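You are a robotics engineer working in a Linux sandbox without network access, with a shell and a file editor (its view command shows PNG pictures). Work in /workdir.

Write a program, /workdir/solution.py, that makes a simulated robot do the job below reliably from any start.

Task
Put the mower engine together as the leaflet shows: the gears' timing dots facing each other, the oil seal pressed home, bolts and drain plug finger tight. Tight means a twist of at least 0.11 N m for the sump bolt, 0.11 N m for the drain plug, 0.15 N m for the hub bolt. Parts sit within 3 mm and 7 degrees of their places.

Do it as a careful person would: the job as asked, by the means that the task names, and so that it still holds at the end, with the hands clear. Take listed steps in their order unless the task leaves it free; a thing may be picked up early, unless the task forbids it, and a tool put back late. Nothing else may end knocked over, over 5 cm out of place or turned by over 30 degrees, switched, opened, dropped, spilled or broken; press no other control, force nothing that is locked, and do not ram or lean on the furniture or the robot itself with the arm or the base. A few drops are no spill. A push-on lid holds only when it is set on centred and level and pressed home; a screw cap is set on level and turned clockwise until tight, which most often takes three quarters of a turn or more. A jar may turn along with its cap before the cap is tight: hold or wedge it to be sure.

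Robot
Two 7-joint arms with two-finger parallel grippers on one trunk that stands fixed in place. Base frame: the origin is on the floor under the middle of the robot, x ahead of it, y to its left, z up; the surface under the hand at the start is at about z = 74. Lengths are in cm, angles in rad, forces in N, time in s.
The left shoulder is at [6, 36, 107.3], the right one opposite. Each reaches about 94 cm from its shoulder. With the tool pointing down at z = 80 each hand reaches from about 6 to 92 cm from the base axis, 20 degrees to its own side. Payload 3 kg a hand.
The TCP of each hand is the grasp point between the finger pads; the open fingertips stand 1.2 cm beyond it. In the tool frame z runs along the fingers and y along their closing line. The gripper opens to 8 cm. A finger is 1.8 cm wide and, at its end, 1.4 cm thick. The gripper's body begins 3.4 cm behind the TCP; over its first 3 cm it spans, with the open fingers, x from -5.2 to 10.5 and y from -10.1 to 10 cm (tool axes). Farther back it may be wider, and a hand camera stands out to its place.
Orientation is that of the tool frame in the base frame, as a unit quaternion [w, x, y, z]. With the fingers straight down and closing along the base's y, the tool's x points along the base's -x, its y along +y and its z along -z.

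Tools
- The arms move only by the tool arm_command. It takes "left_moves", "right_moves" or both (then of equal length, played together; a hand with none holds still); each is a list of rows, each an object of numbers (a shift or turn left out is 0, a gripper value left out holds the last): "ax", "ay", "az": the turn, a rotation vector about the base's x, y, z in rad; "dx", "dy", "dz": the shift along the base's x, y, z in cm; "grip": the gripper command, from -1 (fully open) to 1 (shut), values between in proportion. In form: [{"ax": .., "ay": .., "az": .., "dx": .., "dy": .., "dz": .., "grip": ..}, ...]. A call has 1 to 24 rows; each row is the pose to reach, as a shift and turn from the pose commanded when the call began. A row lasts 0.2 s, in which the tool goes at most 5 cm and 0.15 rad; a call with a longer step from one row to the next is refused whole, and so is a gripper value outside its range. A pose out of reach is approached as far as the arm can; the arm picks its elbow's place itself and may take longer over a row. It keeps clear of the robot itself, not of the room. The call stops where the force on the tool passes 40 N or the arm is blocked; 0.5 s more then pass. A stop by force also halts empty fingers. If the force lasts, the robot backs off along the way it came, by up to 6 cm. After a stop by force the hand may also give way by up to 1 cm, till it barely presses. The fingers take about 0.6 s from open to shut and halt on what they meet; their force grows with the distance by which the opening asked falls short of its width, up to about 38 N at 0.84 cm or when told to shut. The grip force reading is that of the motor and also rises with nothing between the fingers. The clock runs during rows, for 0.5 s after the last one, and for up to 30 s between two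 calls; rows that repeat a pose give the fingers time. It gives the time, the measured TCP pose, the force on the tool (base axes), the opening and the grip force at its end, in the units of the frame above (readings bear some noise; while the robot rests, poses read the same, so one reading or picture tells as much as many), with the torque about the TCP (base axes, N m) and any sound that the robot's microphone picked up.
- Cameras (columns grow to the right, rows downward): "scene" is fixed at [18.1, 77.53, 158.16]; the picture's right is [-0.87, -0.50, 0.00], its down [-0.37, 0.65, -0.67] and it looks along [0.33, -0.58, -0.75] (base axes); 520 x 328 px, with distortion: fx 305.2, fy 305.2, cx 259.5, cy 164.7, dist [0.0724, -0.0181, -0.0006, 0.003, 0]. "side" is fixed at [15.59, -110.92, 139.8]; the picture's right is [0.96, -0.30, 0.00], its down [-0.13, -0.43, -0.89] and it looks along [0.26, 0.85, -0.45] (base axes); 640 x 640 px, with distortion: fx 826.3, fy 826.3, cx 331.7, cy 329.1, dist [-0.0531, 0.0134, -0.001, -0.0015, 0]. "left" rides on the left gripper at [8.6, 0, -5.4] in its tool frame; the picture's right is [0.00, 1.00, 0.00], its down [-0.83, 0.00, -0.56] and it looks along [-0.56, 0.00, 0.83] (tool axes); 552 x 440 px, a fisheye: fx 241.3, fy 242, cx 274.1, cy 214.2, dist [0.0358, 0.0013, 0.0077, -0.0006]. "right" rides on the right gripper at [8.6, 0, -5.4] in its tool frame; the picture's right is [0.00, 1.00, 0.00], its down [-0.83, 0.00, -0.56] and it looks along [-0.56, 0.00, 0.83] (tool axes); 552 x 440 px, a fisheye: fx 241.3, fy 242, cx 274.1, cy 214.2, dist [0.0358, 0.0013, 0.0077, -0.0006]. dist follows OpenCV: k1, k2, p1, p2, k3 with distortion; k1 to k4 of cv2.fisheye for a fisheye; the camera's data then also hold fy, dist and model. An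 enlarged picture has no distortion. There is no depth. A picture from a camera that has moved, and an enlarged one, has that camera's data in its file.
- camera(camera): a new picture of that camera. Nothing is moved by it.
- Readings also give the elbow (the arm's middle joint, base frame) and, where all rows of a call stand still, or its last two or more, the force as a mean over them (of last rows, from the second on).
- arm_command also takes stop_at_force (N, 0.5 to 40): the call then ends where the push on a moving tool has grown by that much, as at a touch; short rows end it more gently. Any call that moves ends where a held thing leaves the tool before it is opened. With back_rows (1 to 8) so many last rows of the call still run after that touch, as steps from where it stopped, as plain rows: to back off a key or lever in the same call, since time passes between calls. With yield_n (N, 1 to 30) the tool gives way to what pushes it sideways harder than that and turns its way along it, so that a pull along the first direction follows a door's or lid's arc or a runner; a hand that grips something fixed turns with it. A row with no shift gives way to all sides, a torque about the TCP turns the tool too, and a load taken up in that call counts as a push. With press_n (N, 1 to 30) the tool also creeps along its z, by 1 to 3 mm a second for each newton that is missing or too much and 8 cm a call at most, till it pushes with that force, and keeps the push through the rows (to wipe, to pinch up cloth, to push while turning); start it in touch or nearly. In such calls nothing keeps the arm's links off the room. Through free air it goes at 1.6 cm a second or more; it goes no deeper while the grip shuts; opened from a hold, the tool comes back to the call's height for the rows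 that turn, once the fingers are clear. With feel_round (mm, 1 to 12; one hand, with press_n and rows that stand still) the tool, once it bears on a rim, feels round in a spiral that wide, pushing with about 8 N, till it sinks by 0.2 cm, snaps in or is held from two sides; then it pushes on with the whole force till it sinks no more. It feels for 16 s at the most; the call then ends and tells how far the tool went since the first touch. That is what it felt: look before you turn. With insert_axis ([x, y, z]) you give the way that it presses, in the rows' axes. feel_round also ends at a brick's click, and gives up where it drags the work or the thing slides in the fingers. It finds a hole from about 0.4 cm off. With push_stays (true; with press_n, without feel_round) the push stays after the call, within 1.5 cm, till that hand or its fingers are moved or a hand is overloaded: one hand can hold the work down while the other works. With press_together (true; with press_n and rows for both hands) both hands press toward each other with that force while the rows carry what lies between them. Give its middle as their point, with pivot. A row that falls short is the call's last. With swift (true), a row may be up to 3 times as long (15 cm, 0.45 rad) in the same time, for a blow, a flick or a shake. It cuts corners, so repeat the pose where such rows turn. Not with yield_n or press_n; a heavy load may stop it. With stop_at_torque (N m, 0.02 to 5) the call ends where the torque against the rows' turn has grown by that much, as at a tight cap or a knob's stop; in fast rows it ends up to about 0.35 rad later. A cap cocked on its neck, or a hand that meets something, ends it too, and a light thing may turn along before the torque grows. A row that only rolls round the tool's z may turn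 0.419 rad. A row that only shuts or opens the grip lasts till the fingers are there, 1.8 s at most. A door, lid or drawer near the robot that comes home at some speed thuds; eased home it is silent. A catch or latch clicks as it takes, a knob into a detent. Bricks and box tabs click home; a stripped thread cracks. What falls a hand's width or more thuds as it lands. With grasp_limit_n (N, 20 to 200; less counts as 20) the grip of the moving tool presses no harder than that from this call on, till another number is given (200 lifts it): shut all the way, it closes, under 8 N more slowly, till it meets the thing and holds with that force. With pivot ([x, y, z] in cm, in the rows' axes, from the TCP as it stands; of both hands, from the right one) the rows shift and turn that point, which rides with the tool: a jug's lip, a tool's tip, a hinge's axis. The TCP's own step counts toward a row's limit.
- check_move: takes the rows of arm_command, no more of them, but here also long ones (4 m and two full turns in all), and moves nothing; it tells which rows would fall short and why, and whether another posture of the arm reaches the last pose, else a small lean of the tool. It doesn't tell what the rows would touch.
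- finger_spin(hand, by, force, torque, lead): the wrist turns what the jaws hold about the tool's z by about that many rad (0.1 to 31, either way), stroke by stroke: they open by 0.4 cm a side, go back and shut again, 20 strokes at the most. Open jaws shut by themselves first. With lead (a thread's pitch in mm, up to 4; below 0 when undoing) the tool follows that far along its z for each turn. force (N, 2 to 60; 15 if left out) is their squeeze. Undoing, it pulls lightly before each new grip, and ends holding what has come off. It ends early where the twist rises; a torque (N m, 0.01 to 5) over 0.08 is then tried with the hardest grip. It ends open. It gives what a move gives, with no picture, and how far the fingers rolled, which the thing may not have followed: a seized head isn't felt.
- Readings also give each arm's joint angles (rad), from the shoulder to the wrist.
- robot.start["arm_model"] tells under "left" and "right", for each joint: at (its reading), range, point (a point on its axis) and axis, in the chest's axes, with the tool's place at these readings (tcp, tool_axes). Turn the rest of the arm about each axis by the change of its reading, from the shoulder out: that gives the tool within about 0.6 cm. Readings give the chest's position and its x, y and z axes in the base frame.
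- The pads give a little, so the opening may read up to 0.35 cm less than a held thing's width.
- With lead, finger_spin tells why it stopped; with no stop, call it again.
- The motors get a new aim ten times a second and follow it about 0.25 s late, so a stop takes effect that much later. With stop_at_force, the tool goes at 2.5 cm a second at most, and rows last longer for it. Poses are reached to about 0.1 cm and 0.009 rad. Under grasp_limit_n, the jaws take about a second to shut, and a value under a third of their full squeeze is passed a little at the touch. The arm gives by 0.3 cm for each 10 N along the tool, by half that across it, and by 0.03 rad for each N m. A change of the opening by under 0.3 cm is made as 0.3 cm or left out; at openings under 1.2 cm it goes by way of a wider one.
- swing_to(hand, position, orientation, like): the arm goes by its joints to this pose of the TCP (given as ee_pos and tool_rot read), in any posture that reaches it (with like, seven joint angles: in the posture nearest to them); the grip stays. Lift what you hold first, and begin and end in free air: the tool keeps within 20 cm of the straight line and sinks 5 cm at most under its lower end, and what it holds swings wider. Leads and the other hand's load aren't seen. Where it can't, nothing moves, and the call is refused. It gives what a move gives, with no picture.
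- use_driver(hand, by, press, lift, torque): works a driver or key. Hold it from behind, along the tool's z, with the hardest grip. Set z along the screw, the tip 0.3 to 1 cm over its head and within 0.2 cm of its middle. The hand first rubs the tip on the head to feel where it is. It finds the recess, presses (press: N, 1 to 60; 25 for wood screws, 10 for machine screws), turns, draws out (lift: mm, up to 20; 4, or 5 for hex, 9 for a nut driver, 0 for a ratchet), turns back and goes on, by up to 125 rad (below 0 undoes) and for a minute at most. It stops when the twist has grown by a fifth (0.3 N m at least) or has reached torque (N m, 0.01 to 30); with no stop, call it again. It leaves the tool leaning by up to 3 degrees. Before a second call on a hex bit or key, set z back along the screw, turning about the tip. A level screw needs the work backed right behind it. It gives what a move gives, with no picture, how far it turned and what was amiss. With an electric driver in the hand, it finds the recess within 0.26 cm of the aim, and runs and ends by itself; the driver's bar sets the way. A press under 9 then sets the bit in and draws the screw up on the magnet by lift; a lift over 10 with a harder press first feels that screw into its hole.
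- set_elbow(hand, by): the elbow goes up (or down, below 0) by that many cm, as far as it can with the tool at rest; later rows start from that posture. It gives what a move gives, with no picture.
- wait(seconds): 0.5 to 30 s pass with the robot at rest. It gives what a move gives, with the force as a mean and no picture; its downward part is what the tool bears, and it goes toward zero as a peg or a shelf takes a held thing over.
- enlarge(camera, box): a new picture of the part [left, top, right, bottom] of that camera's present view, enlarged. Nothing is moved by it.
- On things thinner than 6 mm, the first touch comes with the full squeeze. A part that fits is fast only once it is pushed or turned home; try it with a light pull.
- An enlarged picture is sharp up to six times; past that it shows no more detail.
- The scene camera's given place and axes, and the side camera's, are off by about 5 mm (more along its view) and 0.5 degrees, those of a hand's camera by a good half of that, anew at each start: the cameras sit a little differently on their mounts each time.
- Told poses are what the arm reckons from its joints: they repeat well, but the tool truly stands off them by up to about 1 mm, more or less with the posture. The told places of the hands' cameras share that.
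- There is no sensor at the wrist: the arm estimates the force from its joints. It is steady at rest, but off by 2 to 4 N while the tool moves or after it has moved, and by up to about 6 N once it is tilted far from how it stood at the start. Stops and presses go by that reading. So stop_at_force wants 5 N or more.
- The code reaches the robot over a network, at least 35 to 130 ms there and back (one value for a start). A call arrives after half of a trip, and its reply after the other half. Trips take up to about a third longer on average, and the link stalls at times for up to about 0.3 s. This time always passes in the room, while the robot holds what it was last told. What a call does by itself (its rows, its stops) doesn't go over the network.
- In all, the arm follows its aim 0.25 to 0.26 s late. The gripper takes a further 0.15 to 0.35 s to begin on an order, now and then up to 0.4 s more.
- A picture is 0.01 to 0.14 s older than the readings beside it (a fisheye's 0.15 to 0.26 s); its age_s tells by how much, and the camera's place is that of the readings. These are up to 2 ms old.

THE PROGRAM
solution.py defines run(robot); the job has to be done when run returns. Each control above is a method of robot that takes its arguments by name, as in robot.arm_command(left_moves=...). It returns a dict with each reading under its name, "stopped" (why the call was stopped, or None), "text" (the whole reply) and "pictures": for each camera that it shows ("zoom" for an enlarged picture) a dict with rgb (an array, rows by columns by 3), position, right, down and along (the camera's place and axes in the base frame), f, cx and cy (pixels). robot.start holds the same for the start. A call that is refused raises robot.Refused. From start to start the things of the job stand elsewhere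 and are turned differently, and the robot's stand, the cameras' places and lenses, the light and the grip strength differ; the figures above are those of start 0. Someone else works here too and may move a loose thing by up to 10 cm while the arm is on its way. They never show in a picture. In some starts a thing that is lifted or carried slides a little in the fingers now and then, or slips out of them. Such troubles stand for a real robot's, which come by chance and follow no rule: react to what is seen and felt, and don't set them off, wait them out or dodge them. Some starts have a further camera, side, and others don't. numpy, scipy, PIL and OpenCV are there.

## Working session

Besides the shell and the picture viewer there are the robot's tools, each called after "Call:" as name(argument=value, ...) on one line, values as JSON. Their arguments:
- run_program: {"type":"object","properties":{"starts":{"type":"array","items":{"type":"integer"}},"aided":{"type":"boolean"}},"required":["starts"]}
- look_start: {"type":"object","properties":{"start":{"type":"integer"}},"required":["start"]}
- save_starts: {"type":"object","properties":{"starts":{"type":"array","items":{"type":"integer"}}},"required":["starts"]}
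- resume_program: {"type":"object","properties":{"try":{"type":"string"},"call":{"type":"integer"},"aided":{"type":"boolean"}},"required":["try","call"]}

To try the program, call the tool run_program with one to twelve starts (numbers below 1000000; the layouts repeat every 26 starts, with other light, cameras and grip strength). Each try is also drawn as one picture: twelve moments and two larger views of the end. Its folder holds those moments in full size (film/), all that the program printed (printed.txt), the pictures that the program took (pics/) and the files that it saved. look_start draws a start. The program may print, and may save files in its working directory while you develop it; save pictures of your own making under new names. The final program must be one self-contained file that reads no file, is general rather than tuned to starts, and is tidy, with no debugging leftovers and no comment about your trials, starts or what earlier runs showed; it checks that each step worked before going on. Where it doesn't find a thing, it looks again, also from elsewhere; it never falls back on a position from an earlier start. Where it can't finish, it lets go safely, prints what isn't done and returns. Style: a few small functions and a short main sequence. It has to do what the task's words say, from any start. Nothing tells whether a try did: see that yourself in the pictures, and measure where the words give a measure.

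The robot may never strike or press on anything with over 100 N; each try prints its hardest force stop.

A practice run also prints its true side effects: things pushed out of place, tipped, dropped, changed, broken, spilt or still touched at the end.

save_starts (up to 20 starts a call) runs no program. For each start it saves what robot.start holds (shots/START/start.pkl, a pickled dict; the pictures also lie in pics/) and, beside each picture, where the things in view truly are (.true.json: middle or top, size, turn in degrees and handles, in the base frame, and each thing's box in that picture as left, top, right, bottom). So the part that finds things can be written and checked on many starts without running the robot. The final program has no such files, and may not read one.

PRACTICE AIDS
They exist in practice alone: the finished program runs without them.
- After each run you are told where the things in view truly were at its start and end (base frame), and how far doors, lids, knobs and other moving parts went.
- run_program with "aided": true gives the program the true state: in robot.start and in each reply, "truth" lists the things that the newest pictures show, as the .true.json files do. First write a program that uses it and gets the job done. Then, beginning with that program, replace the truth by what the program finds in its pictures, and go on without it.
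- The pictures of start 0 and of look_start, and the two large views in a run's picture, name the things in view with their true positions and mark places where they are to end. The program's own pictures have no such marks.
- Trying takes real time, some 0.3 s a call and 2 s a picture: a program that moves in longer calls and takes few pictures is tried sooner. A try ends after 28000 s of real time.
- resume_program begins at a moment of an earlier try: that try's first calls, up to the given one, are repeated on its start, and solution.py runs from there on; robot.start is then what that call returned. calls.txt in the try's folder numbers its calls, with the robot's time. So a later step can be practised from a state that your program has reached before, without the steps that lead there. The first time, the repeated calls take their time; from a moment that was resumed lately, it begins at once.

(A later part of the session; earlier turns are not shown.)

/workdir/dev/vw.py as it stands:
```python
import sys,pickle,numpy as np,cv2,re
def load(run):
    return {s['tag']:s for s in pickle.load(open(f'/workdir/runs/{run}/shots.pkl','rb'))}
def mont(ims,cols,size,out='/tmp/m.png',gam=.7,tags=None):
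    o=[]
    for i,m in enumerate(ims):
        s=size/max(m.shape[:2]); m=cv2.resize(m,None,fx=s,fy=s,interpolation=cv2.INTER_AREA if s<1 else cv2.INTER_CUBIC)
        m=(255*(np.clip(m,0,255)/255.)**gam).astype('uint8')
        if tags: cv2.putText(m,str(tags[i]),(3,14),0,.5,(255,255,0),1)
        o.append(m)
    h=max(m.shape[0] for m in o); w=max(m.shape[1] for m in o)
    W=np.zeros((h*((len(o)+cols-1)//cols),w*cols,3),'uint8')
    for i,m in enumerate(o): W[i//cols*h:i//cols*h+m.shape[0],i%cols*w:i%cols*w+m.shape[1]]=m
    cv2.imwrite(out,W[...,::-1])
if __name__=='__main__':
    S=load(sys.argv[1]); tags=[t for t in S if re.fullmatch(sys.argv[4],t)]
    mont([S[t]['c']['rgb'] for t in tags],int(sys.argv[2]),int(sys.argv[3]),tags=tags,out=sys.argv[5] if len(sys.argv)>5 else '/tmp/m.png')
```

```bash
cd /workdir && for f in build.py lib.py prelude.py guess0.py x1.py x2.py x5.py x6.py log.sh fits.py near.py shape.py q2.py; do echo "#### $f"; cat dev/$f; done
```

```text
#### build.py
"""build.py [experiment.py ...]: solution.py = src (+ prelude + experiment files)"""
import sys,glob
s=''.join(open(f).read() for f in sorted(glob.glob('/workdir/src/[a-z]_*.py')))
if len(sys.argv)>1: s+=open('/workdir/dev/prelude.py').read()+''.join('\n'+open('/workdir/dev/'+f).read() for f in sys.argv[1:])
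compile(s,'solution.py','exec'); open('/workdir/solution.py','w').write(s); print(len(s.split('\n')),'lines')
#### lib.py
"""dev: load all src modules into one namespace + drawing helpers"""
import sys,glob,pickle,re,time
sys.path.insert(0,'/workdir/dev')
for f in sorted(glob.glob('/workdir/src/[a-y]_*.py')):
    exec(compile(open(f).read(),f,'exec'),globals())
from vw import load,mont
np.set_printoptions(precision=3,suppress=True,linewidth=170)
def qpose(s): q=s['q']; return pose(s['p'],Rotation.from_quat([q[1],q[2],q[3],q[0]]).as_matrix())
def overlay(view,items,screens=(),crop=None,size=None):
    im=view.rgb.copy()
    allp=[]
    k=1 if crop is None else 2
    im=cv2.resize(im,None,fx=k,fy=k,interpolation=cv2.INTER_CUBIC)
    for model,T in items:
        P,n,_=view.model_edges(model,T,screens)
        if not len(P): continue
        px=view.pixels(P); off,ok=view.match(px,n,max(2,.05*view.scale(T[:3,3]))); allp.append(px)
        for u,o,f in zip(px,off,ok):
            u=(u+.5)*k-.5
            cv2.circle(im,(int(u[0]*16),int(u[1]*16)),12,(0,255,0) if f and abs(o)<max(1,.025*view.scale(T[:3,3])) else (255,0,255),-1,cv2.LINE_AA,4)
    if crop is not None and allp:
        p=np.concatenate(allp)*k; c=(p.min(0)+p.max(0))/2; h=(p.max(0)-p.min(0)).max()/2*crop+10
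        im=cv2.getRectSubPix(im,(int(2*h),int(2*h)),tuple(map(float,c)))
    return im
def show(T): return f'{T[:3,3]} yaw {np.degrees(heading(T[:3,0])):.2f} axis {T[:3,2]}'
import json
def truths(n):
    T={}
    for f in glob.glob(f'/workdir/shots/{n}/pics/*.true.json'):
        d=json.load(open(f))
        for t in (d if isinstance(d,list) else d['things']): T[(t['name'],tuple(t['centre']))]=t
    return list(T.values())
def true_bench(n):
    g=[t for t in truths(n) if 'gasket' in t['name']][0]['centre']; return flat(g[0]-8.1,g[1]+26.6,74)
def start(n): return pickle.load(open(f'/workdir/shots/{n}/start.pkl','rb'))
import os
def run_views(run, mounts=None):
    """call number -> View of each look of a run"""
    d=glob.glob(f'/workdir/runs/{run}*')[0]; logs=[]
    with open(d+'/views.pkl','rb') as f:
        while True:
            try: logs.append(pickle.load(f))
            except EOFError: break
    pics=sorted(glob.glob(d+'/pics/*_zoom.png'),key=lambda p:int(p.split('/')[-1].split('_')[0]))[-len(logs):]
    out={}
    for l,p in zip(logs,pics):
        j=json.load(open(p[:-4]+'.json')); assert np.allclose(j['position'],l['lens']['position'],atol=.02),(p,l['call'])
        v=View({**l['lens'],'rgb':np.ascontiguousarray(cv2.imread(p)[...,::-1])},l['mount'],[(Model(HAND_BODY+fingers(l['opening'])),l['tool'])])
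        v.tool,v.hand,v.call=l['tool'],l['hand'],l['call']; out[l['call']]=v
    return out
def state(run,n): return pickle.load(open(glob.glob(f'/workdir/runs/{run}*')[0]+f'/state_{n:04d}.pkl','rb'))
#### prelude.py


# ===================================================================================== DEV ONLY
import pickle, time, os, sys, traceback
np.set_printoptions(precision=3, suppress=True, linewidth=200)
def _show(T): return f'{T[:3,3]-_S["origin"]} yaw {np.degrees(heading(T[:3,0])):.1f} axis {T[:3,2]}'
_S = dict(origin=np.zeros(3), n=0, k=0, fits=[], verbose=True)
class Logged:
    def __init__(s, robot, start=None):
        s._r, s.Refused, s.start = robot, robot.Refused, start or robot.start
    def __getattr__(s, name):
        f = getattr(s._r, name)
        def call(**kw):
            try: r = f(**kw)
            except s.Refused as e:
                print('   REFUSED', name, {k: v for k, v in kw.items() if not k.endswith('moves')}, e); raise
            _S['n'] += 1; _S['last'] = r
            if name in ('enlarge', 'camera'):
                if r.get('truth'): _S['truth'] = r['truth']
                for p in r['pictures'].values(): p['call'] = _S['n']
                return r
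            h = kw.get('hand') or ('left' if 'left_moves' in kw else 'right')
            notes = [l for l in r['text'].split('\n') if not l.startswith(('left_', 'right_', 't:', 'chest', 'stops so')) and 'joints allow' not in l]
            if name == 'check_move': print('   check', notes); return r
            if _S['verbose'] or notes:
                R = Rotation.from_quat(np.roll(r[h + '_tool_rot'], -1)).as_matrix()
                rows = kw.get(h + '_moves'); opt = {k: v for k, v in kw.items() if not k.endswith('moves') and k not in ('hand', 'position', 'orientation', 'like')}
                ask = '' if not rows else f'{len(rows)}x' + str([round(rows[-1].get(k, 0), 2) for k in ('dx', 'dy', 'dz', 'ax', 'ay', 'az')]) + (f' g{4-4*rows[-1]["grip"]:.1f}' if 'grip' in rows[-1] else '')
                jd = f' dq {np.abs(np.array(kw["like"])-r[h+"_joint angles"]).max():.2f} q {r[h+"_joint angles"]}' if 'like' in kw else ''
                print(f'   {_S["n"]} t{r["t"]:.0f} {name[:5]} {h[0]} {ask} {opt or ""} -> {np.round(np.array(r[h+"_ee_pos"])-_S["origin"],2).tolist()} side {np.degrees(heading(R[:,0])):.0f} tilt {np.degrees(np.arccos(min(1,-R[2,2]))):.1f} F{r[h+"_wrist_force"]} M{r[h+"_ft_torque"]} o{r[h+"_opening"]} g{r[h+"_grasp_force"]}{jd}', *[n[:260] for n in notes])
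            return r
        return call
def _name(model):
    return next((k for k, m in MODELS.items() if m is model), 'case' if model is CASE else 'other')
def _overlay(view, model, T, screens):
    im = np.ascontiguousarray((255 * (view.rgb / 255.) ** .7).astype('u1'))
    P, n, _ = view.model_edges(model, T, screens)
    if len(P):
        px = view.pixels(P); sc = view.scale(T[:3, 3]); off, ok = view.match(px, n, max(2, .05 * sc))
        for u, o, f in zip(px, off, ok):
            cv2.circle(im, (int(u[0] * 16), int(u[1] * 16)), 14, (0, 255, 0) if f and abs(o) < max(1, .025 * sc) else (255, 0, 255), -1, cv2.LINE_AA, 4)
    return im
_refine = refine
def refine(model, views, frame, slack, reach=.3, screens=(), *a, **k):
    T, share = _refine(model, views, frame, slack, reach, screens, *a, **k)
    if _S.get('quiet'): return T, share
    _S['k'] += 1; tag = f'fit_{_S["n"]:04d}_{_S["k"]:03d}_{_name(model).replace(" ", "")}'
    print(f'  {tag} share {share:.2f} at {_show(T)} moved {T[:3,3]-frame[:3,3]} turned {np.degrees(rotation_between(frame,T))}')
    cv2.imwrite(tag + '.jpg', _overlay(views[-1], model, T, screens)[..., ::-1], [1, 85])
    return T, share
_look = Hand.look
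def _logged_look(s, *a, **k):
    v = _look(s, *a, **k)
    with open('views.pkl', 'ab') as f: pickle.dump(dict(call=_S['n'], hand=s.name, tool=s.tool, opening=s.opening, mount=s.mount.copy(), lens={k: x for k, x in v.lens.items() if k != 'rgb'}), f)
    return v
Hand.look = _logged_look
def truth(robot, *names):
    r = robot.camera(camera='scene')
    seen = {(t['name'], tuple(t['centre'])): t for t in (r.get('truth') or [])}
    print('  TRUTH', [(t['name'], np.round(np.array(t['centre']) - _S['origin'], 2).tolist(), t['yaw'] + 90, t['tilt']) for t in seen.values() if any(n in t['name'] for n in names)])
def checkpoint(scene, **extra):
    things = [(t.kind, t.frame, t.seated, None if t.kind in MODELS or t.kind in ('case', 'racks') else [(p.circles, p.low, p.high) for p in t.model.prisms]) for t in scene.things]
    pickle.dump(dict(n=_S['n'], bench=scene.bench, things=things, mounts=[h.mount for h in scene.hands], extra=extra), open(f'state_{_S["n"]:04d}.pkl', 'wb'))
    print('CHECKPOINT', _S['n'], extra)
def restore(robot, path, layout):
    st = pickle.load(open(path, 'rb')); _S['n'] = st['n']
    robot = Logged(robot, pickle.load(open(f'/workdir/shots/{layout}/start.pkl', 'rb')))
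    readings = dict(robot.start); hands = [Hand(robot, n, readings) for n in ('left', 'right')]
    for h, m in zip(hands, st['mounts']): h.mount = m
    scene = Scene(hands, st['bench']); _S['origin'] = st['bench'][:3, 3]
    for kind, frame, seated, prisms in st['things'][2:]:
        t = Thing(kind, frame, prisms and Model([Prism(*p) for p in prisms])); t.seated = seated; scene.things.append(t)
    hands[0].call('wait', seconds=.5)
    for h in hands: h.aim = h.tool
    return robot, scene, st['extra']
#### guess0.py
def guess0(hands,B=None):
    sc=Scene(hands,flat(52.98,2.76,73.96) if B is None else B); z=sc.level
    def add(k,x,y,h=0,yaw=-90): sc.things.append(Thing(k,flat(x,y,z+h,rad(yaw+90))))
    add('crank gear',74.43,35.13,0,-44); add('camshaft',45.16,25.63,0,4); add('governor gear',70.9,15.2,0,104); add('spool',64.6,13.25)
    add('strainer',42.7,-25.3); add('washer',39.5,-18.5,1.4); add('dowel',38.4,-10.7); add('dowel',75.2,-19.3)
    add('gasket',62.7,-26.17,1.2); add('cover',47.37,42.68,0,-100.3); add('pulley',73.2,25); add('hub',55.8,26.7); add('seal',70.29,-2.47)
    add('drain plug',47.1,-34.6,3.55)
    def bolt(k,c,yaw,tilt,half):
        T=flat(*c,rad(yaw))@pose(axes=turn(rad(tilt)*Y)); sc.things.append(Thing(k,T@pose((0,0,-half))))
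    for c,yaw in BOLTS0: bolt('sump bolt',c,yaw,83,2.58)
    bolt('hub bolt',(49.7,12.4,z+1.0),162.9,80,0)
    leaf=Model([box(24+k,50,-24,24,0,2.2*k+2.2) for k in range(12)])
    sc.things.append(Thing('leaflet',sc.bench,leaf))
    return sc
BOLTS0=[((40.7,-7.6,74.62),-63),((35.9,-24.2,74.62),6),((35.1,-35.5,74.62),-121),((38.5,-2.5,74.62),165)]
#### x1.py
def vantage(scene, hand, point, side, back, height=CRUISE):
    """camera `back` cm from above the point towards `side`, looking at it"""
    tool = flat(*point[:2], scene.level + height, side + math.pi) @ pose((8.6 - back, 0, 0)) @ DOWN
    return tool
def calibrate0(scene):
    for hand in scene.hands:
        views = []
        mid = carry(scene.bench, (-1, 2, 8))
        for side, back, h in ((180, 16, 34), (90, 12, 26), (-90, 12, 26), (180, 3, 26)):
            tool = vantage(scene, hand, mid, rad(side), back, h)
            j, s = hand.arm.postures(tool[None]); print('vantage', side, s)
            if not np.isfinite(s[0]): continue
            fly(scene, hand, tool, j[0]); hand.move(tool)
            views.append(hand.look(mid + 10.5 * grid((-1, 1), (-1, 1), (0,))))
        T, share = refine(CASE, views, scene.bench, (.5, .5, .3, 0, 0, .005, .3, .3, .3, .006, .006, .006), .8)
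        hand.mount = views[0].mount; print(hand.name, 'mount', hand.mount, T[:3, 3])
        hand.seen = T
    T = flat(*np.mean([h.seen[:3, 3] for h in scene.hands], 0))
    return T
def install0(robot, scene, kind, k=0, yaw=0., name=None):
    fit = FITS[kind]; seat = scene.bench @ flat(*fit.seats[k], yaw)
    print('=====', kind)
    plans = [(scene.plan(t, seat), t) for t in scene.things if t.kind == kind and not t.seated]
    plan, thing = min((p for p in plans if p[0]), key=lambda p: p[0].cost)
    hand = plan.hand
    print('  plan', plan.cost, hand.name, 'drop', plan.seat[2, 3] - seat[2, 3])
    grasp = pick(scene, thing, plan)
    goal = bring(scene, thing, plan, grasp); truth(robot, name or kind)
    left = hand.creep(goal, 10, .25); print('  left', left); truth(robot, name or kind)
    hand.grip(fit.width + .7); hand.move(raised(hand.tool, 2), stride=.5); truth(robot, name or kind)
    thing.frame = raised(plan.seat, seat[2, 3] - plan.seat[2, 3]); thing.seated = True; scene.things.append(thing)
    v = hand.look(thing.corners(1))
    refine(thing.model, [v], thing.frame, (.05, .05, .5, 0, 0, .05 * (fit.spins < 24)), .4, scene.screens(thing))
    return hand, thing, goal
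def press0(robot, scene, hand, thing, name):
    top = carry(thing.frame, (0, 0, thing.model.height))
    tool = pose(top + 1.2 * Z, turn(heading(hand.tool[:3, 0]) * Z + math.pi * Z)) @ DOWN
    hand.move(raised(hand.tool, 1.5)); hand.move(raised(tool, 3), grip=0); hand.grip(0)
    hand.creep(raised(tool, -.3), 8, .2); truth(robot, name)
    for f in (10, 20, 30):
        hand.send(np.zeros((8, 6)), press_n=f); truth(robot, name)
    hand.move(raised(hand.tool, -.8), stride=.1); truth(robot, name)
    hand.move(raised(hand.tool, 3)); hand.grip(4)
    v = hand.look(thing.corners(1))
    refine(thing.model, [v], thing.frame, (.02, .02, .5, 0, 0, 0), .4, scene.screens(thing))
def run(robot):
    robot = Logged(robot); readings = dict(robot.start)
    hands = [Hand(robot, n, readings) for n in ('left', 'right')]
    scene = guess0(hands); _S['origin'] = scene.bench[:3, 3]
    B = calibrate0(scene); scene = guess0(hands, B); _S['origin'] = B[:3, 3]
    checkpoint(scene)
    for kind, k, name in (('crank gear', 0, None), ('camshaft', 0, None), ('strainer', 0, None), ('governor gear', 0, None), ('washer', 0, None), ('spool', 0, None), ('dowel', 0, None), ('dowel', 1, None), ('gasket', 0, None), ('cover', 0, None)):
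        try:
            hand, thing, goal = install0(robot, scene, kind, k, rad(3.9) * (kind == 'governor gear'))
            if kind in ('strainer', 'dowel'): press0(robot, scene, hand, thing, kind)
            rise(scene, hand)
        except (Trouble, robot.Refused) as e:
            print('TROUBLE', e); break
        checkpoint(scene, done=kind)
#### x2.py
def start0(robot, scene, kind, k=0, yaw=0.):
    fit = FITS[kind]; seat = scene.bench @ flat(*fit.seats[k], yaw)
    print('=====', kind)
    plans = [(scene.plan(t, seat), t) for t in scene.things if t.kind == kind and not t.seated]
    plan, thing = min((p for p in plans if p[0]), key=lambda p: p[0].cost)
    print('  plan', plan.cost, plan.hand.name, 'drop', plan.seat[2, 3] - seat[2, 3])
    grasp = pick(scene, thing, plan)
    goal = bring(scene, thing, plan, grasp); truth(robot, kind)
    return plan.hand, thing, goal, raised(plan.seat, seat[2, 3] - plan.seat[2, 3])
def end0(robot, scene, hand, thing, seat):
    hand.grip(FITS[thing.kind].width + .7); hand.move(raised(hand.tool, 2), stride=.5); truth(robot, thing.kind)
    thing.frame = seat; thing.seated = True; scene.things.append(thing)
    v = hand.look(thing.corners(1))
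    if thing.kind == 'gasket': v = v.reddened()
    big = .02 * (thing.model.radius > 5)
    refine(thing.model, [v], thing.frame, (.05, .05, .5, big, big, .05 * (FITS[thing.kind].spins < 24)), .7, scene.screens(thing))
    rise(scene, hand); checkpoint(scene, done=thing.kind)
#### x5.py
def fix_bolts(scene):
    g = guess0(scene.hands, scene.bench)
    scene.things = [t for t in scene.things if 'bolt' not in t.kind] + [t for t in g.things if 'bolt' in t.kind]
def spin(hand, **kw):
    hand.note_aim(hand.tool, hand.call('finger_spin', hand=hand.name, **kw)); hand.aim = hand.tool
def relook(scene, hand, thing, span=2.):
    views = [hand.look(thing.corners(span + 2))]
    locate(scene, thing, views, span, math.pi); locate(scene, thing, views, .4)
def insert0(robot, scene, thing, k):
    seat = scene.bench @ flat(*FITS[thing.kind].seats[k]); plan = scene.plan(thing, seat)
    if not plan:
        plan = scene.plan_shift(thing, seat); print('shift', plan.cost, plan.hand.name, plan.opening, _show(plan.seat))
        shift(scene, thing, plan); plan.hand.move(raised(plan.hand.tool, 9)); relook(scene, plan.hand, thing)
        plan = scene.plan(thing, seat)
    hand = plan.hand
    print('plan', plan.cost, hand.name, plan.width, plan.seat[2, 3] - seat[2, 3])
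    grasp = pick(scene, thing, plan)
    goal = bring(scene, thing, plan, grasp); truth(robot, 'bolt')
    print('left', hand.creep(goal, 10, .25)); truth(robot, 'bolt')
    hand.grip(2 * thing.model.radius + .8); truth(robot, 'bolt'); hand.move(raised(hand.tool, 2.5), stride=.5)
    thing.frame = seat; thing.seated = True; scene.things.append(thing)
    refine(thing.model, [hand.look(thing.corners(1))], thing.frame, (.05, .05, .5, 0, 0, 0), .4, scene.screens(thing))
    rise(scene, hand); checkpoint(scene)
#### x6.py
def screw0(robot, scene, thing, side, bys):
    hand = scene.hands[0]
    tool = flat(*thing.place[:2], thing.place[2] + 4.5 + 1.2, rad(side + 180)) @ DOWN
    j, s = hand.arm.postures(tool[None]); print(j, s)
    fly(scene, hand, tool, j[0]); lower(scene, hand, raised(tool, 2.5), 3)
    off = sight_case(scene, hand, thing.place + 3 * Z)
    hand.creep(shifted(tool, off), stride=.5); truth(robot, 'sump bolt')
    for by in bys:
        spin(hand, by=by, lead=1.25, torque=.2); stop = hand.readings['stopped']; truth(robot, 'sump bolt'); hand.look(thing.corners(1))
        if stop: break
def run(robot):
    robot, scene, _ = restore(robot, '/workdir/runs/015_start0/state_0313.pkl', 0)
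    fix_bolts(scene)
    h = scene.hands[0]
    try:
        bolts = sorted((t for t in scene.things if t.kind == 'sump bolt'), key=lambda t: t.place[1])
        tool = flat(42, -18, scene.level + 25, 0) @ DOWN
        fly(scene, h, tool, h.arm.postures(tool[None])[0][0]); h.move(tool, grip=8)
        for b in bolts[:2]: relook(scene, h, b)
        tool = flat(40, -8, scene.level + 25, 0) @ DOWN
        h.move(tool)
        for b in bolts[2:]: relook(scene, h, b)
        for k, b in zip((2, 0), bolts): insert0(robot, scene, b, k)
        screw0(robot, scene, bolts[1], 211, (.5, 1., 2., 3., 6., 31, 31, 31))
    except (Trouble, robot.Refused) as e:
        print('TROUBLE', e)
#### log.sh
#!/bin/bash
# log.sh RUN [regex] : compact log
sed -E 's/ M\[[^]]*\]//; s/ q \[[^]]*\]//; s/(the commanded pose|\(the readings are from).*//; s/, 0\.0, 0\.0, 0\.0\]/]/; s/-0\.0([],])/0.0\1/g; s/, 0\.0, 0\.0, 0\.0\]/]/; s/the force on the tool changed by as much as was asked/TOUCH/; s/stop_at_force/saf/' /workdir/runs/$1*/printed.txt | grep -E "${2:-.}" | cut -c1-${3:-250}
#### fits.py
import sys,glob,re,cv2
sys.path.insert(0,'/workdir/dev')
from vw import mont
d=glob.glob(f'/workdir/runs/{sys.argv[1]}*')[0]
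fs=[f for f in sorted(glob.glob(d+'/*.jpg')) if re.search(sys.argv[4],f.split('/')[-1])]
print(len(fs))
mont([cv2.imread(f)[...,::-1] for f in fs[:24]],int(sys.argv[2]),int(sys.argv[3]),gam=1,tags=[f.split('/')[-1][4:-4] for f in fs])
#### near.py
"""near.py RUN x y z half : crops of all zoom pictures of a run that see a base-frame point"""
from lib import *
import os
def run_views(run):
    d=glob.glob(f'/workdir/runs/{run}*')[0]; out=[]
    for f in sorted(glob.glob(d+'/pics/*.json')):
        if f.endswith('true.json'): continue
        j=json.load(open(f)); im=f[:-5]+'.png'
        if not os.path.exists(im): im=f[:-5]+'.jpg'
        out.append((im,j))
    return out
if __name__=='__main__':
    P=np.array(list(map(float,sys.argv[2:5]))); h=float(sys.argv[5]); ims=[];tags=[]
    for run in sys.argv[1].split(','):
      for im,j in run_views(run):
        if 'zoom' not in im: continue
        j=dict(j); j['rgb']=cv2.imread(im)[...,::-1]
        try: v=View(j,np.zeros(6))
        except Exception as e: print(im,j.keys(),e); break
        px=v.pixels(P)
        if v.covers(px,20) and v.scale(P)>12:
            s=int(h*v.scale(P)); ims.append(cv2.getRectSubPix(np.ascontiguousarray(v.rgb),(2*s,2*s),tuple(map(float,px)))); tags.append(run+' '+im.split('/')[-1])
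    print(len(ims)); mont(ims[:16],4,400,gam=.7,tags=tags)
#### shape.py
from lib import *
from scipy.spatial import cKDTree
def views(run,rx,h=None):
    S=load(run); out=[]
    for t,s in S.items():
        if re.fullmatch(rx,t):
            v=View(s['c'],np.load(f'/tmp/cal_{s["h"]}.npy')[:6]); v.tag=t; v.tool=qpose(s); v.open=s['open']; out.append(v)
    return out
def bench(h): return np.load(f'/tmp/cal_{h}.npy')[6:].reshape(4,4)
def shapefit(build,p0,V,T,slack,reach=(.3,.2,.12,.08,.05,.05),screens=(),fixed=()):
    """build(dict)->Model; fits the dict's numbers and the pose together"""
    keys=[k for k in p0 if k not in fixed]; p=dict(p0); slack=np.array(slack,float); fr=np.flatnonzero(slack)
    for R in reach:
        M=build(p); rows=[]
        for v in V:
            P,n,_=v.model_edges(M,T,screens)
            if len(P)<3: continue
            px=v.pixels(P); sc=v.scale(T[:3,3]); w=max(2,R*sc); off,ok=v.match(px,n,w)
            rows.append((v,P[ok],n[ok],px[ok],off[ok],.3*w))
        J=[]
        for k in keys:
            M2=build({**p,k:p[k]+.02}); col=[]
            for v,P,n,px,off,s in rows:
                P2=v.model_edges(M2,T,screens)[0]
                if not len(P) or not len(P2): col.append(np.zeros(len(P))); continue
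                d,i=cKDTree(P2).query(P)
                col.append(np.where(d<.08,((v.pixels(P2[i])-px)*n).sum(1),0)/.02/s)
            J.append(np.concatenate(col))
        for k in fr:
            e=np.zeros(6); e[k]=1e-3; T2=shifted(turned(T,e[3:],T[:3,3]),e[:3])
            J.append(np.concatenate([((v.pixels(carry(T2@inv(T),P))-px)*n).sum(1)/1e-3/s for v,P,n,px,off,s in rows]))
        J=np.array(J).T; r=-np.concatenate([o/s for *_,o,s in rows]); d=np.zeros(J.shape[1])
        pri=np.diag(np.r_[np.full(len(keys),1/.1**2),1/slack[fr]**2])
        for _ in range(8):
            w=1/(1+(r+J@d)**2)**1.5; H=(J.T*w)@J+pri; d=-np.linalg.solve(H,(J.T*w)@r)
        for k,x in zip(keys,d): p[k]+=x
        e=np.zeros(6); e[fr]=d[len(keys):]; T=shifted(turned(T,e[3:],T[:3,3]),e[:3])
    sd=np.sqrt(np.diag(np.linalg.inv(H)))
    print({k:round(float(p[k]),3) for k in p},'weak:',[k for k,s in zip(keys,sd) if s>.015],show(T))
    return p,T
def ortho(v,B,x0,x1,y0,y1,z,k=16,lines=5):
    xs=np.arange(x1,x0,-1/k); ys=np.arange(y1,y0,-1/k)
    P=np.stack([*np.meshgrid(xs,ys,indexing='ij'),np.full((len(xs),len(ys)),z)],-1)
    im=cv2.remap(v.rgb,v.pixels(carry(B,P)).astype('f4'),None,cv2.INTER_CUBIC)
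    if lines:
        for x in range(int(np.ceil(x0/lines))*lines,int(x1),lines): r=int((x1-x)*k); im[r,::3]=255; cv2.putText(im,str(x),(2,r-2),0,.45,(255,255,0),1)
        for y in range(int(np.ceil(y0/lines))*lines,int(y1),lines): c=int((y1-y)*k); im[::3,c]=255; cv2.putText(im,str(y),(c+2,12),0,.45,(255,255,0),1)
    return im
#### q2.py
from shape import *
V=run_views('017'); st=state('017',350); B=st['bench']
def build(p): return Model([disc(p['rt'],0,p['c'],seen='bottom'),disc(p['r'],p['c'],p['L'],seen='side bottom'),disc(p['rf'],p['L'],p['t'],seen='top bottom'),hexagon(p['w'],p['t'],p['H'],seen='top bottom')],.08)
p0=dict(rt=.27,c=.2,r=.39,L=4.2,rf=.84,t=4.35,w=1.3,H=5.16); ims=[]
for ns,at,hd in (((325,328,317),(-15.61,-37.05,.4),-150.7),((353,356,318),(-19.72,-27.52,.42),12.8),((378,381,320),(-13.9,-8.38,.42),-57)):
    vs=[V[n] for n in ns]; T0=B@flat(*at,rad(hd))@pose(axes=turn(rad(83.5)*Y))
    fits=[refine(build(p0),vs,T0@flat(0,0,0,rad(r)),(.1,.1,.1,.1,.03,.03),.12,axes=turn(rad(hd)*Z),centre=(0,0,3))[::-1] for r in range(0,60,10)]
    s,T=max(fits,key=lambda f:f[0]); print([round(f[0],2) for f in fits])
    p,T=shapefit(build,p0,vs,T,(.1,.1,.1,.05,.05,.05),reach=(.1,.08,.05,.04,.04)); print(show(inv(B)@T))
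    ims+=[overlay(v,[(build(p),T)],crop=1.1) for v in vs[:2]]
mont(ims,3,600)
```

```bash
cd /workdir && ls runs; ls runs/017*/ | head -60; dev/log.sh 017 'fit_|TRUTH|=====|plan|left' 220 | head -70
```

```text
002_start1
003_start0
004_start0
005_start0
006_start0
007_start0
008_start0
009_start0
010_start0
011_start0
012_start0
013_start0
014_start0
015_start0
016_start0
017_start0
018_start0
019_start0
020_start0
calls.txt
film
film.png
fit_0317_001_sumpbolt.jpg
fit_0317_002_sumpbolt.jpg
fit_0318_003_sumpbolt.jpg
fit_0318_004_sumpbolt.jpg
fit_0320_005_sumpbolt.jpg
fit_0320_006_sumpbolt.jpg
fit_0321_007_sumpbolt.jpg
fit_0321_008_sumpbolt.jpg
fit_0325_009_sumpbolt.jpg
fit_0328_010_sumpbolt.jpg
fit_0340_011_sumpbolt.jpg
fit_0340_012_sumpbolt.jpg
fit_0341_013_cover.jpg
fit_0349_014_sumpbolt.jpg
fit_0353_015_sumpbolt.jpg
fit_0356_016_sumpbolt.jpg
fit_0365_017_sumpbolt.jpg
fit_0365_018_sumpbolt.jpg
fit_0366_019_cover.jpg
fit_0374_020_sumpbolt.jpg
fit_0378_021_sumpbolt.jpg
fit_0381_022_sumpbolt.jpg
fit_0391_023_sumpbolt.jpg
fit_0391_024_sumpbolt.jpg
pics
printed.txt
solution.py
state_0350.pkl
state_0375.pkl
views.pkl
  fit_0317_001_sumpbolt share 0.79 at [-15.631 -37.118   0.263] yaw -150.6 axis [-0.863 -0.489  0.128] moved [-0.03   0.19   0.035] turned [-0.158  0.316  2.971]
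  fit_0317_002_sumpbolt share 0.79 at [-15.634 -37.101   0.287] yaw -150.5 axis [-0.863 -0.49   0.128] moved [-0.043  0.057  0.024] turned [ 0.01  -0.018  0.07 ]
  fit_0318_003_sumpbolt share 0.77 at [-19.663 -27.556   0.344] yaw 12.4 axis [0.974 0.206 0.095] moved [-0.042 -0.205  0.116] turned [-0.245  1.555  2.999]
  fit_0318_004_sumpbolt share 0.77 at [-19.67  -27.548   0.396] yaw 12.4 axis [0.974 0.207 0.092] moved [-0.007  0.008  0.052] turned [-0.026  0.125  0.03 ]
  fit_0320_005_sumpbolt share 0.68 at [-13.73   -8.28    0.341] yaw -56.2 axis [ 0.554 -0.825  0.111] moved [ 0.061 -0.003  0.113] turned [ 0.509  0.368 -2.004]
  fit_0320_006_sumpbolt share 0.70 at [-13.77   -8.278   0.436] yaw -56.2 axis [ 0.554 -0.825  0.112] moved [-0.04   0.002  0.096] turned [-0.066 -0.045  0.066]
  fit_0321_007_sumpbolt share 0.68 at [-12.023  -6.331   0.242] yaw 156.0 axis [-0.907  0.405  0.116] moved [-0.074 -0.043  0.014] turned [-0.125 -0.284 -0.193]
  fit_0321_008_sumpbolt share 0.68 at [-12.023  -6.332   0.245] yaw 156.0 axis [-0.908  0.403  0.116] moved [ 0.    -0.001  0.003] turned [-0.01  -0.021  0.078]
plan 4.170688680068595 left 0.780000023094294 1.194774433288515
  fit_0325_009_sumpbolt share 0.89 at [-15.609 -37.048   0.44 ] yaw -150.7 axis [-0.866 -0.489  0.105] moved [ 0.024 -0.067  0.154] turned [ 0.635 -1.119 -0.152]
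  fit_0328_010_sumpbolt share 0.78 at [-15.61  -37.049   0.44 ] yaw -150.8 axis [-0.867 -0.487  0.106] moved [-0.    -0.031 -0.001] turned [-0.022  0.039 -0.121]
  fit_0340_011_sumpbolt share 0.53 at [ 4.186 -4.796 11.912] yaw 75.1 axis [0.001 0.    1.   ] moved [-0.053 -0.022 -0.001] turned [0. 0. 0.]
  fit_0340_012_sumpbolt share 0.78 at [ 4.128 -4.907 11.854] yaw 75.0 axis [ 0.012 -0.026  1.   ] moved [-0.111 -0.132 -0.059] turned [ 1.499  0.621 -0.005]
  fit_0341_013_cover share 0.43 at [-0.122 -0.056  8.089] yaw -0.0 axis [ 0. -0.  1.] moved [-0.122 -0.056 -0.031] turned [0. 0. 0.]
  TRUTH [('sump bolt', [-17.09, -26.95, 0.52], -18.0, 83), ('sump bolt', [4.31, -4.55, 14.02], -26.0, 1), ('sump bolt', [-12.29, -10.35, 0.62], 117.0, 83), ('sump bolt', [-14.39, -5.25, 0.52], 5.0, 83), ('hub bolt', [-4.
left 0.06820551593320769
  TRUTH [('sump bolt', [-17.09, -26.95, 0.52], -18.0, 83), ('sump bolt', [4.31, -4.65, 11.82], -26.0, 1), ('sump bolt', [-12.29, -10.35, 0.62], 117.0, 83), ('sump bolt', [-14.39, -5.25, 0.52], 5.0, 83), ('hub bolt', [-4.
  TRUTH [('sump bolt', [-17.09, -26.95, 0.52], -18.0, 83), ('sump bolt', [4.31, -4.75, 10.22], -45.0, 0), ('sump bolt', [-12.29, -10.35, 0.62], 117.0, 83), ('sump bolt', [-14.39, -5.25, 0.52], 5.0, 83), ('hub bolt', [-4.
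  fit_0349_014_sumpbolt share 0.43 at [ 4.274 -4.784  8.201] yaw 0.0 axis [0. 0. 1.] moved [-0.016  0.026  0.201] turned [0. 0. 0.]
plan 4.039758137170269 left 0.780000023094294 1.143689492098801
  fit_0353_015_sumpbolt share 0.83 at [-19.737 -27.53    0.414] yaw 12.8 axis [0.972 0.213 0.102] moved [0.053 0.018 0.018] turned [ 0.113 -0.531  0.398]
  fit_0356_016_sumpbolt share 0.83 at [-19.716 -27.521   0.45 ] yaw 12.8 axis [0.971 0.213 0.103] moved [0.021 0.009 0.036] turned [ 0.02  -0.092  0.009]
  fit_0365_017_sumpbolt share 0.74 at [-8.122 -5.045 11.93 ] yaw 45.0 axis [ 0.    -0.003  1.   ] moved [-0.076 -0.115 -0.014] turned [0. 0. 0.]
  fit_0365_018_sumpbolt share 0.78 at [-8.195 -5.111 11.83 ] yaw 45.0 axis [0.016 0.011 1.   ] moved [-0.149 -0.18  -0.114] turned [-0.825  0.915  0.001]
  fit_0366_019_cover share 0.37 at [ 0.02  -0.011  8.063] yaw -0.0 axis [ 0. -0.  1.] moved [ 0.02  -0.011 -0.057] turned [0. 0. 0.]
  TRUTH [('sump bolt', [-7.89, -4.65, 14.12], -33.0, 0), ('sump bolt', [4.31, -4.75, 10.22], -45.0, 0), ('sump bolt', [-12.29, -10.35, 0.62], 117.0, 83), ('sump bolt', [-14.39, -5.25, 0.52], 5.0, 83), ('hub bolt', [-4.89
left 0.12014970000255393
  TRUTH [('sump bolt', [-7.89, -4.85, 11.82], -33.0, 0), ('sump bolt', [4.31, -4.75, 10.22], -45.0, 0), ('sump bolt', [-12.29, -10.35, 0.62], 117.0, 83), ('sump bolt', [-14.39, -5.25, 0.52], 5.0, 83), ('hub bolt', [-4.89
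  TRUTH [('sump bolt', [-8.59, -6.55, 12.42], -89.0, 59), ('sump bolt', [4.31, -4.75, 10.22], -45.0, 0), ('sump bolt', [-12.29, -10.35, 0.62], 117.0, 83), ('sump bolt', [-14.39, -5.25, 0.52], 5.0, 83), ('hub bolt', [-4.8
  fit_0374_020_sumpbolt share 0.26 at [-8.026 -4.924  7.808] yaw 0.0 axis [0. 0. 1.] moved [ 0.004 -0.024 -0.192] turned [0. 0. 0.]
shift 9.939634838312053 left 6.0 [-15.43   -9.873   0.436] yaw -56.2 axis [ 0.554 -0.825  0.112]
  fit_0378_021_sumpbolt share 0.77 at [-13.904  -8.393   0.463] yaw -56.7 axis [ 0.546 -0.829  0.123] moved [-0.014  0.005  0.027] turned [-0.512 -0.344 -0.556]
  fit_0381_022_sumpbolt share 0.75 at [-13.903  -8.367   0.45 ] yaw -57.2 axis [ 0.54  -0.835  0.099] moved [ 0.    -0.004 -0.014] turned [ 1.138  0.749 -0.46 ]
  fit_0391_023_sumpbolt share 0.53 at [-14.565  -9.036   0.45 ] yaw -22.0 axis [ 0.927 -0.364  0.088] moved [0.077 0.184 0.014] turned [ 0.424  1.326 -3.694]
  fit_0391_024_sumpbolt share 0.80 at [-14.361  -8.585   0.386] yaw -25.0 axis [ 0.907 -0.409  0.096] moved [-0.062 -0.103 -0.064] turned [-0.215 -0.42   2.851]
    hand = plan.hand
```

```bash
cd /workdir && ls runs/020*/; dev/log.sh 020 'fit_|TRUTH|=====|plan|left|TROUB' 220 | tail -32; python3 dev/fits.py 020 3 600 '_03[4-9]'
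```

```text
calls.txt
film
film.png
fit_0317_001_sumpbolt.jpg
fit_0317_002_sumpbolt.jpg
fit_0318_003_sumpbolt.jpg
fit_0318_004_sumpbolt.jpg
fit_0320_005_sumpbolt.jpg
fit_0320_006_sumpbolt.jpg
fit_0321_007_sumpbolt.jpg
fit_0321_008_sumpbolt.jpg
fit_0325_009_sumpbolt.jpg
fit_0328_010_sumpbolt.jpg
fit_0340_011_sumpbolt.jpg
fit_0340_012_sumpbolt.jpg
fit_0342_013_cover.jpg
fit_0350_014_sumpbolt.jpg
fit_0354_015_sumpbolt.jpg
fit_0357_016_sumpbolt.jpg
fit_0366_017_sumpbolt.jpg
fit_0366_018_sumpbolt.jpg
fit_0368_019_cover.jpg
fit_0377_020_sumpbolt.jpg
fit_0383_021_cover.jpg
pics
printed.txt
solution.py
state_0351.pkl
state_0378.pkl
views.pkl
  fit_0318_004_sumpbolt share 0.77 at [-19.652 -27.546   0.379] yaw 12.5 axis [0.973 0.208 0.097] moved [-0.005  0.004  0.043] turned [-0.005  0.025  0.087]
  fit_0320_005_sumpbolt share 0.69 at [-13.723  -8.285   0.324] yaw -56.2 axis [ 0.554 -0.825  0.112] moved [ 0.068 -0.008  0.096] turned [ 0.448  0.324 -1.934]
  fit_0320_006_sumpbolt share 0.70 at [-13.756  -8.279   0.412] yaw -56.2 axis [ 0.554 -0.825  0.113] moved [-0.033 -0.034  0.088] turned [-0.027 -0.018 -0.052]
  fit_0321_007_sumpbolt share 0.69 at [-12.014  -6.315   0.189] yaw 156.0 axis [-0.905  0.403  0.134] moved [-0.065 -0.027 -0.04 ] turned [ 0.273  0.618 -0.162]
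  fit_0321_008_sumpbolt share 0.69 at [-12.015  -6.31    0.166] yaw 156.0 axis [-0.905  0.403  0.137] moved [-0.     0.005 -0.022] turned [0.07  0.157 0.026]
plan 4.242643683133068 left 0.780000023094294 1.4456072081625564
  fit_0325_009_sumpbolt share 0.87 at [-15.64  -37.033   0.405] yaw -150.6 axis [-0.866 -0.489  0.106] moved [-0.006 -0.042  0.127] turned [ 0.647 -1.141 -0.083]
  fit_0328_010_sumpbolt share 0.83 at [-15.705 -37.07    0.516] yaw -150.7 axis [-0.865 -0.488  0.114] moved [-0.096 -0.037  0.111] turned [-0.238  0.421 -0.03 ]
  fit_0340_011_sumpbolt share 0.69 at [ 4.233 -4.907 11.917] yaw 75.1 axis [-0.  0.  1.] moved [-0.082 -0.101 -0.002] turned [0. 0. 0.]
  fit_0340_012_sumpbolt share 0.79 at [ 4.269 -4.935 11.84 ] yaw 75.1 axis [-0.009  0.     1.   ] moved [-0.046 -0.129 -0.079] turned [-0.016 -0.532 -0.   ]
  fit_0342_013_cover share 0.76 at [-0.092 -0.243  8.085] yaw -0.0 axis [ 0. -0.  1.] moved [-0.012 -0.003  0.085] turned [0. 0. 0.]
  TRUTH [('sump bolt', [-17.09, -26.95, 0.52], -18.0, 83), ('sump bolt', [4.31, -4.75, 14.02], -26.0, 1), ('sump bolt', [-12.29, -10.35, 0.62], 117.0, 83), ('sump bolt', [-14.39, -5.25, 0.52], 5.0, 83), ('hub bolt', [-4.
left 0.07952960156626925
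  TRUTH [('sump bolt', [-17.09, -26.95, 0.52], -18.0, 83), ('sump bolt', [4.31, -4.75, 11.72], -26.0, 1), ('sump bolt', [-12.29, -10.35, 0.62], 117.0, 83), ('sump bolt', [-14.39, -5.25, 0.52], 5.0, 83), ('hub bolt', [-4.
  TRUTH [('sump bolt', [-17.09, -26.95, 0.52], -18.0, 83), ('sump bolt', [4.31, -4.75, 10.22], -11.0, 0), ('sump bolt', [-12.29, -10.35, 0.62], 117.0, 83), ('sump bolt', [-14.39, -5.25, 0.52], 5.0, 83), ('hub bolt', [-4.
  fit_0350_014_sumpbolt share 0.46 at [ 4.273 -4.805  7.409] yaw 0.0 axis [0. 0. 1.] moved [-0.017  0.005 -0.341] turned [0. 0. 0.]
plan 4.140047312927626 left 0.780000023094294 1.3995390994289068
  fit_0354_015_sumpbolt share 0.84 at [-19.72  -27.526   0.403] yaw 12.8 axis [0.972 0.213 0.102] moved [0.053 0.019 0.024] turned [ 0.066 -0.308  0.308]
  fit_0357_016_sumpbolt share 0.77 at [-19.654 -27.513   0.49 ] yaw 12.5 axis [0.971 0.209 0.113] moved [0.095 0.044 0.087] turned [ 0.137 -0.625 -0.236]
  fit_0366_017_sumpbolt share 0.72 at [-8.135 -4.981 11.915] yaw 44.8 axis [0.001 0.001 1.   ] moved [-0.088 -0.073 -0.008] turned [0. 0. 0.]
  fit_0366_018_sumpbolt share 0.80 at [-8.309 -5.19  11.845] yaw 44.8 axis [0.041 0.047 0.998] moved [-0.262 -0.282 -0.078] turned [-2.686  2.256  0.014]
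  fit_0368_019_cover share 0.79 at [-0.215 -0.174  8.042] yaw -0.0 axis [ 0. -0.  1.] moved [ 0.025 -0.014  0.042] turned [0. 0. 0.]
  TRUTH [('sump bolt', [-7.99, -4.75, 14.12], -34.0, 3), ('sump bolt', [4.31, -4.75, 10.22], -11.0, 0), ('sump bolt', [-12.29, -10.35, 0.62], 117.0, 83), ('sump bolt', [-14.39, -5.25, 0.52], 5.0, 83), ('hub bolt', [-4.89
   371 t563 arm_c l 12x[0.0, 0.0, -2.35] {'saf': 10} -> [-8.58, -5.4, 14.05] side 47 tilt 88.2 F[-1.0, 3.0, 1.0] o0.62 g37.9 stopped in row 5 (left hand): TOUCH; 
   372 t564 arm_c l 10x[0.04, 0.05, -1.9, 0.01, 0.01, 0.0] {'saf': 10} -> [-8.57, -5.4, 14.05] side 31 tilt 88.3 F[-0.4, 2.6, 2.5] o0.62 g38.4 stopped in row 3 (left hand): TOUCH; 
left 1.9029571421847642
  TRUTH [('sump bolt', [-7.99, -4.85, 13.62], -34.0, 4), ('sump bolt', [4.31, -4.75, 10.22], -11.0, 0), ('sump bolt', [-12.29, -10.35, 0.62], 117.0, 83), ('sump bolt', [-14.39, -5.25, 0.52], 5.0, 83), ('hub bolt', [-4.89
  TRUTH [('sump bolt', [-9.29, -6.05, 12.42], -72.0, 55), ('sump bolt', [4.31, -4.75, 10.22], -11.0, 0), ('sump bolt', [-12.29, -10.35, 0.62], 117.0, 83), ('sump bolt', [-14.39, -5.25, 0.52], 5.0, 83), ('hub bolt', [-4.8
  fit_0377_020_sumpbolt share 0.31 at [-8.013 -4.938  7.405] yaw 0.0 axis [0. 0. 1.] moved [ 0.017 -0.038 -0.345] turned [0. 0. 0.]
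  fit_0383_021_cover share 0.88 at [0.035 0.045 8.22 ] yaw -0.0 axis [ 0. -0.  1.] moved [ 0.035  0.045 -0.02 ] turned [0. 0. 0.]
  TRUTH [('sump bolt', [-38.49, -16.15, -73.38], 10.0, 83), ('sump bolt', [4.31, -4.75, 10.22], -11.0, 0), ('sump bolt', [-12.29, -10.35, 0.62], 117.0, 83), ('sump bolt', [-14.39, -5.25, 0.52], 5.0, 83)]
  TRUTH [('sump bolt', [-38.49, -16.15, -73.38], 10.0, 83), ('sump bolt', [4.31, -4.75, 10.22], -11.0, 0), ('sump bolt', [-12.29, -10.35, 0.62], 117.0, 83), ('sump bolt', [-14.39, -5.25, 0.52], 5.0, 83)]
11
```

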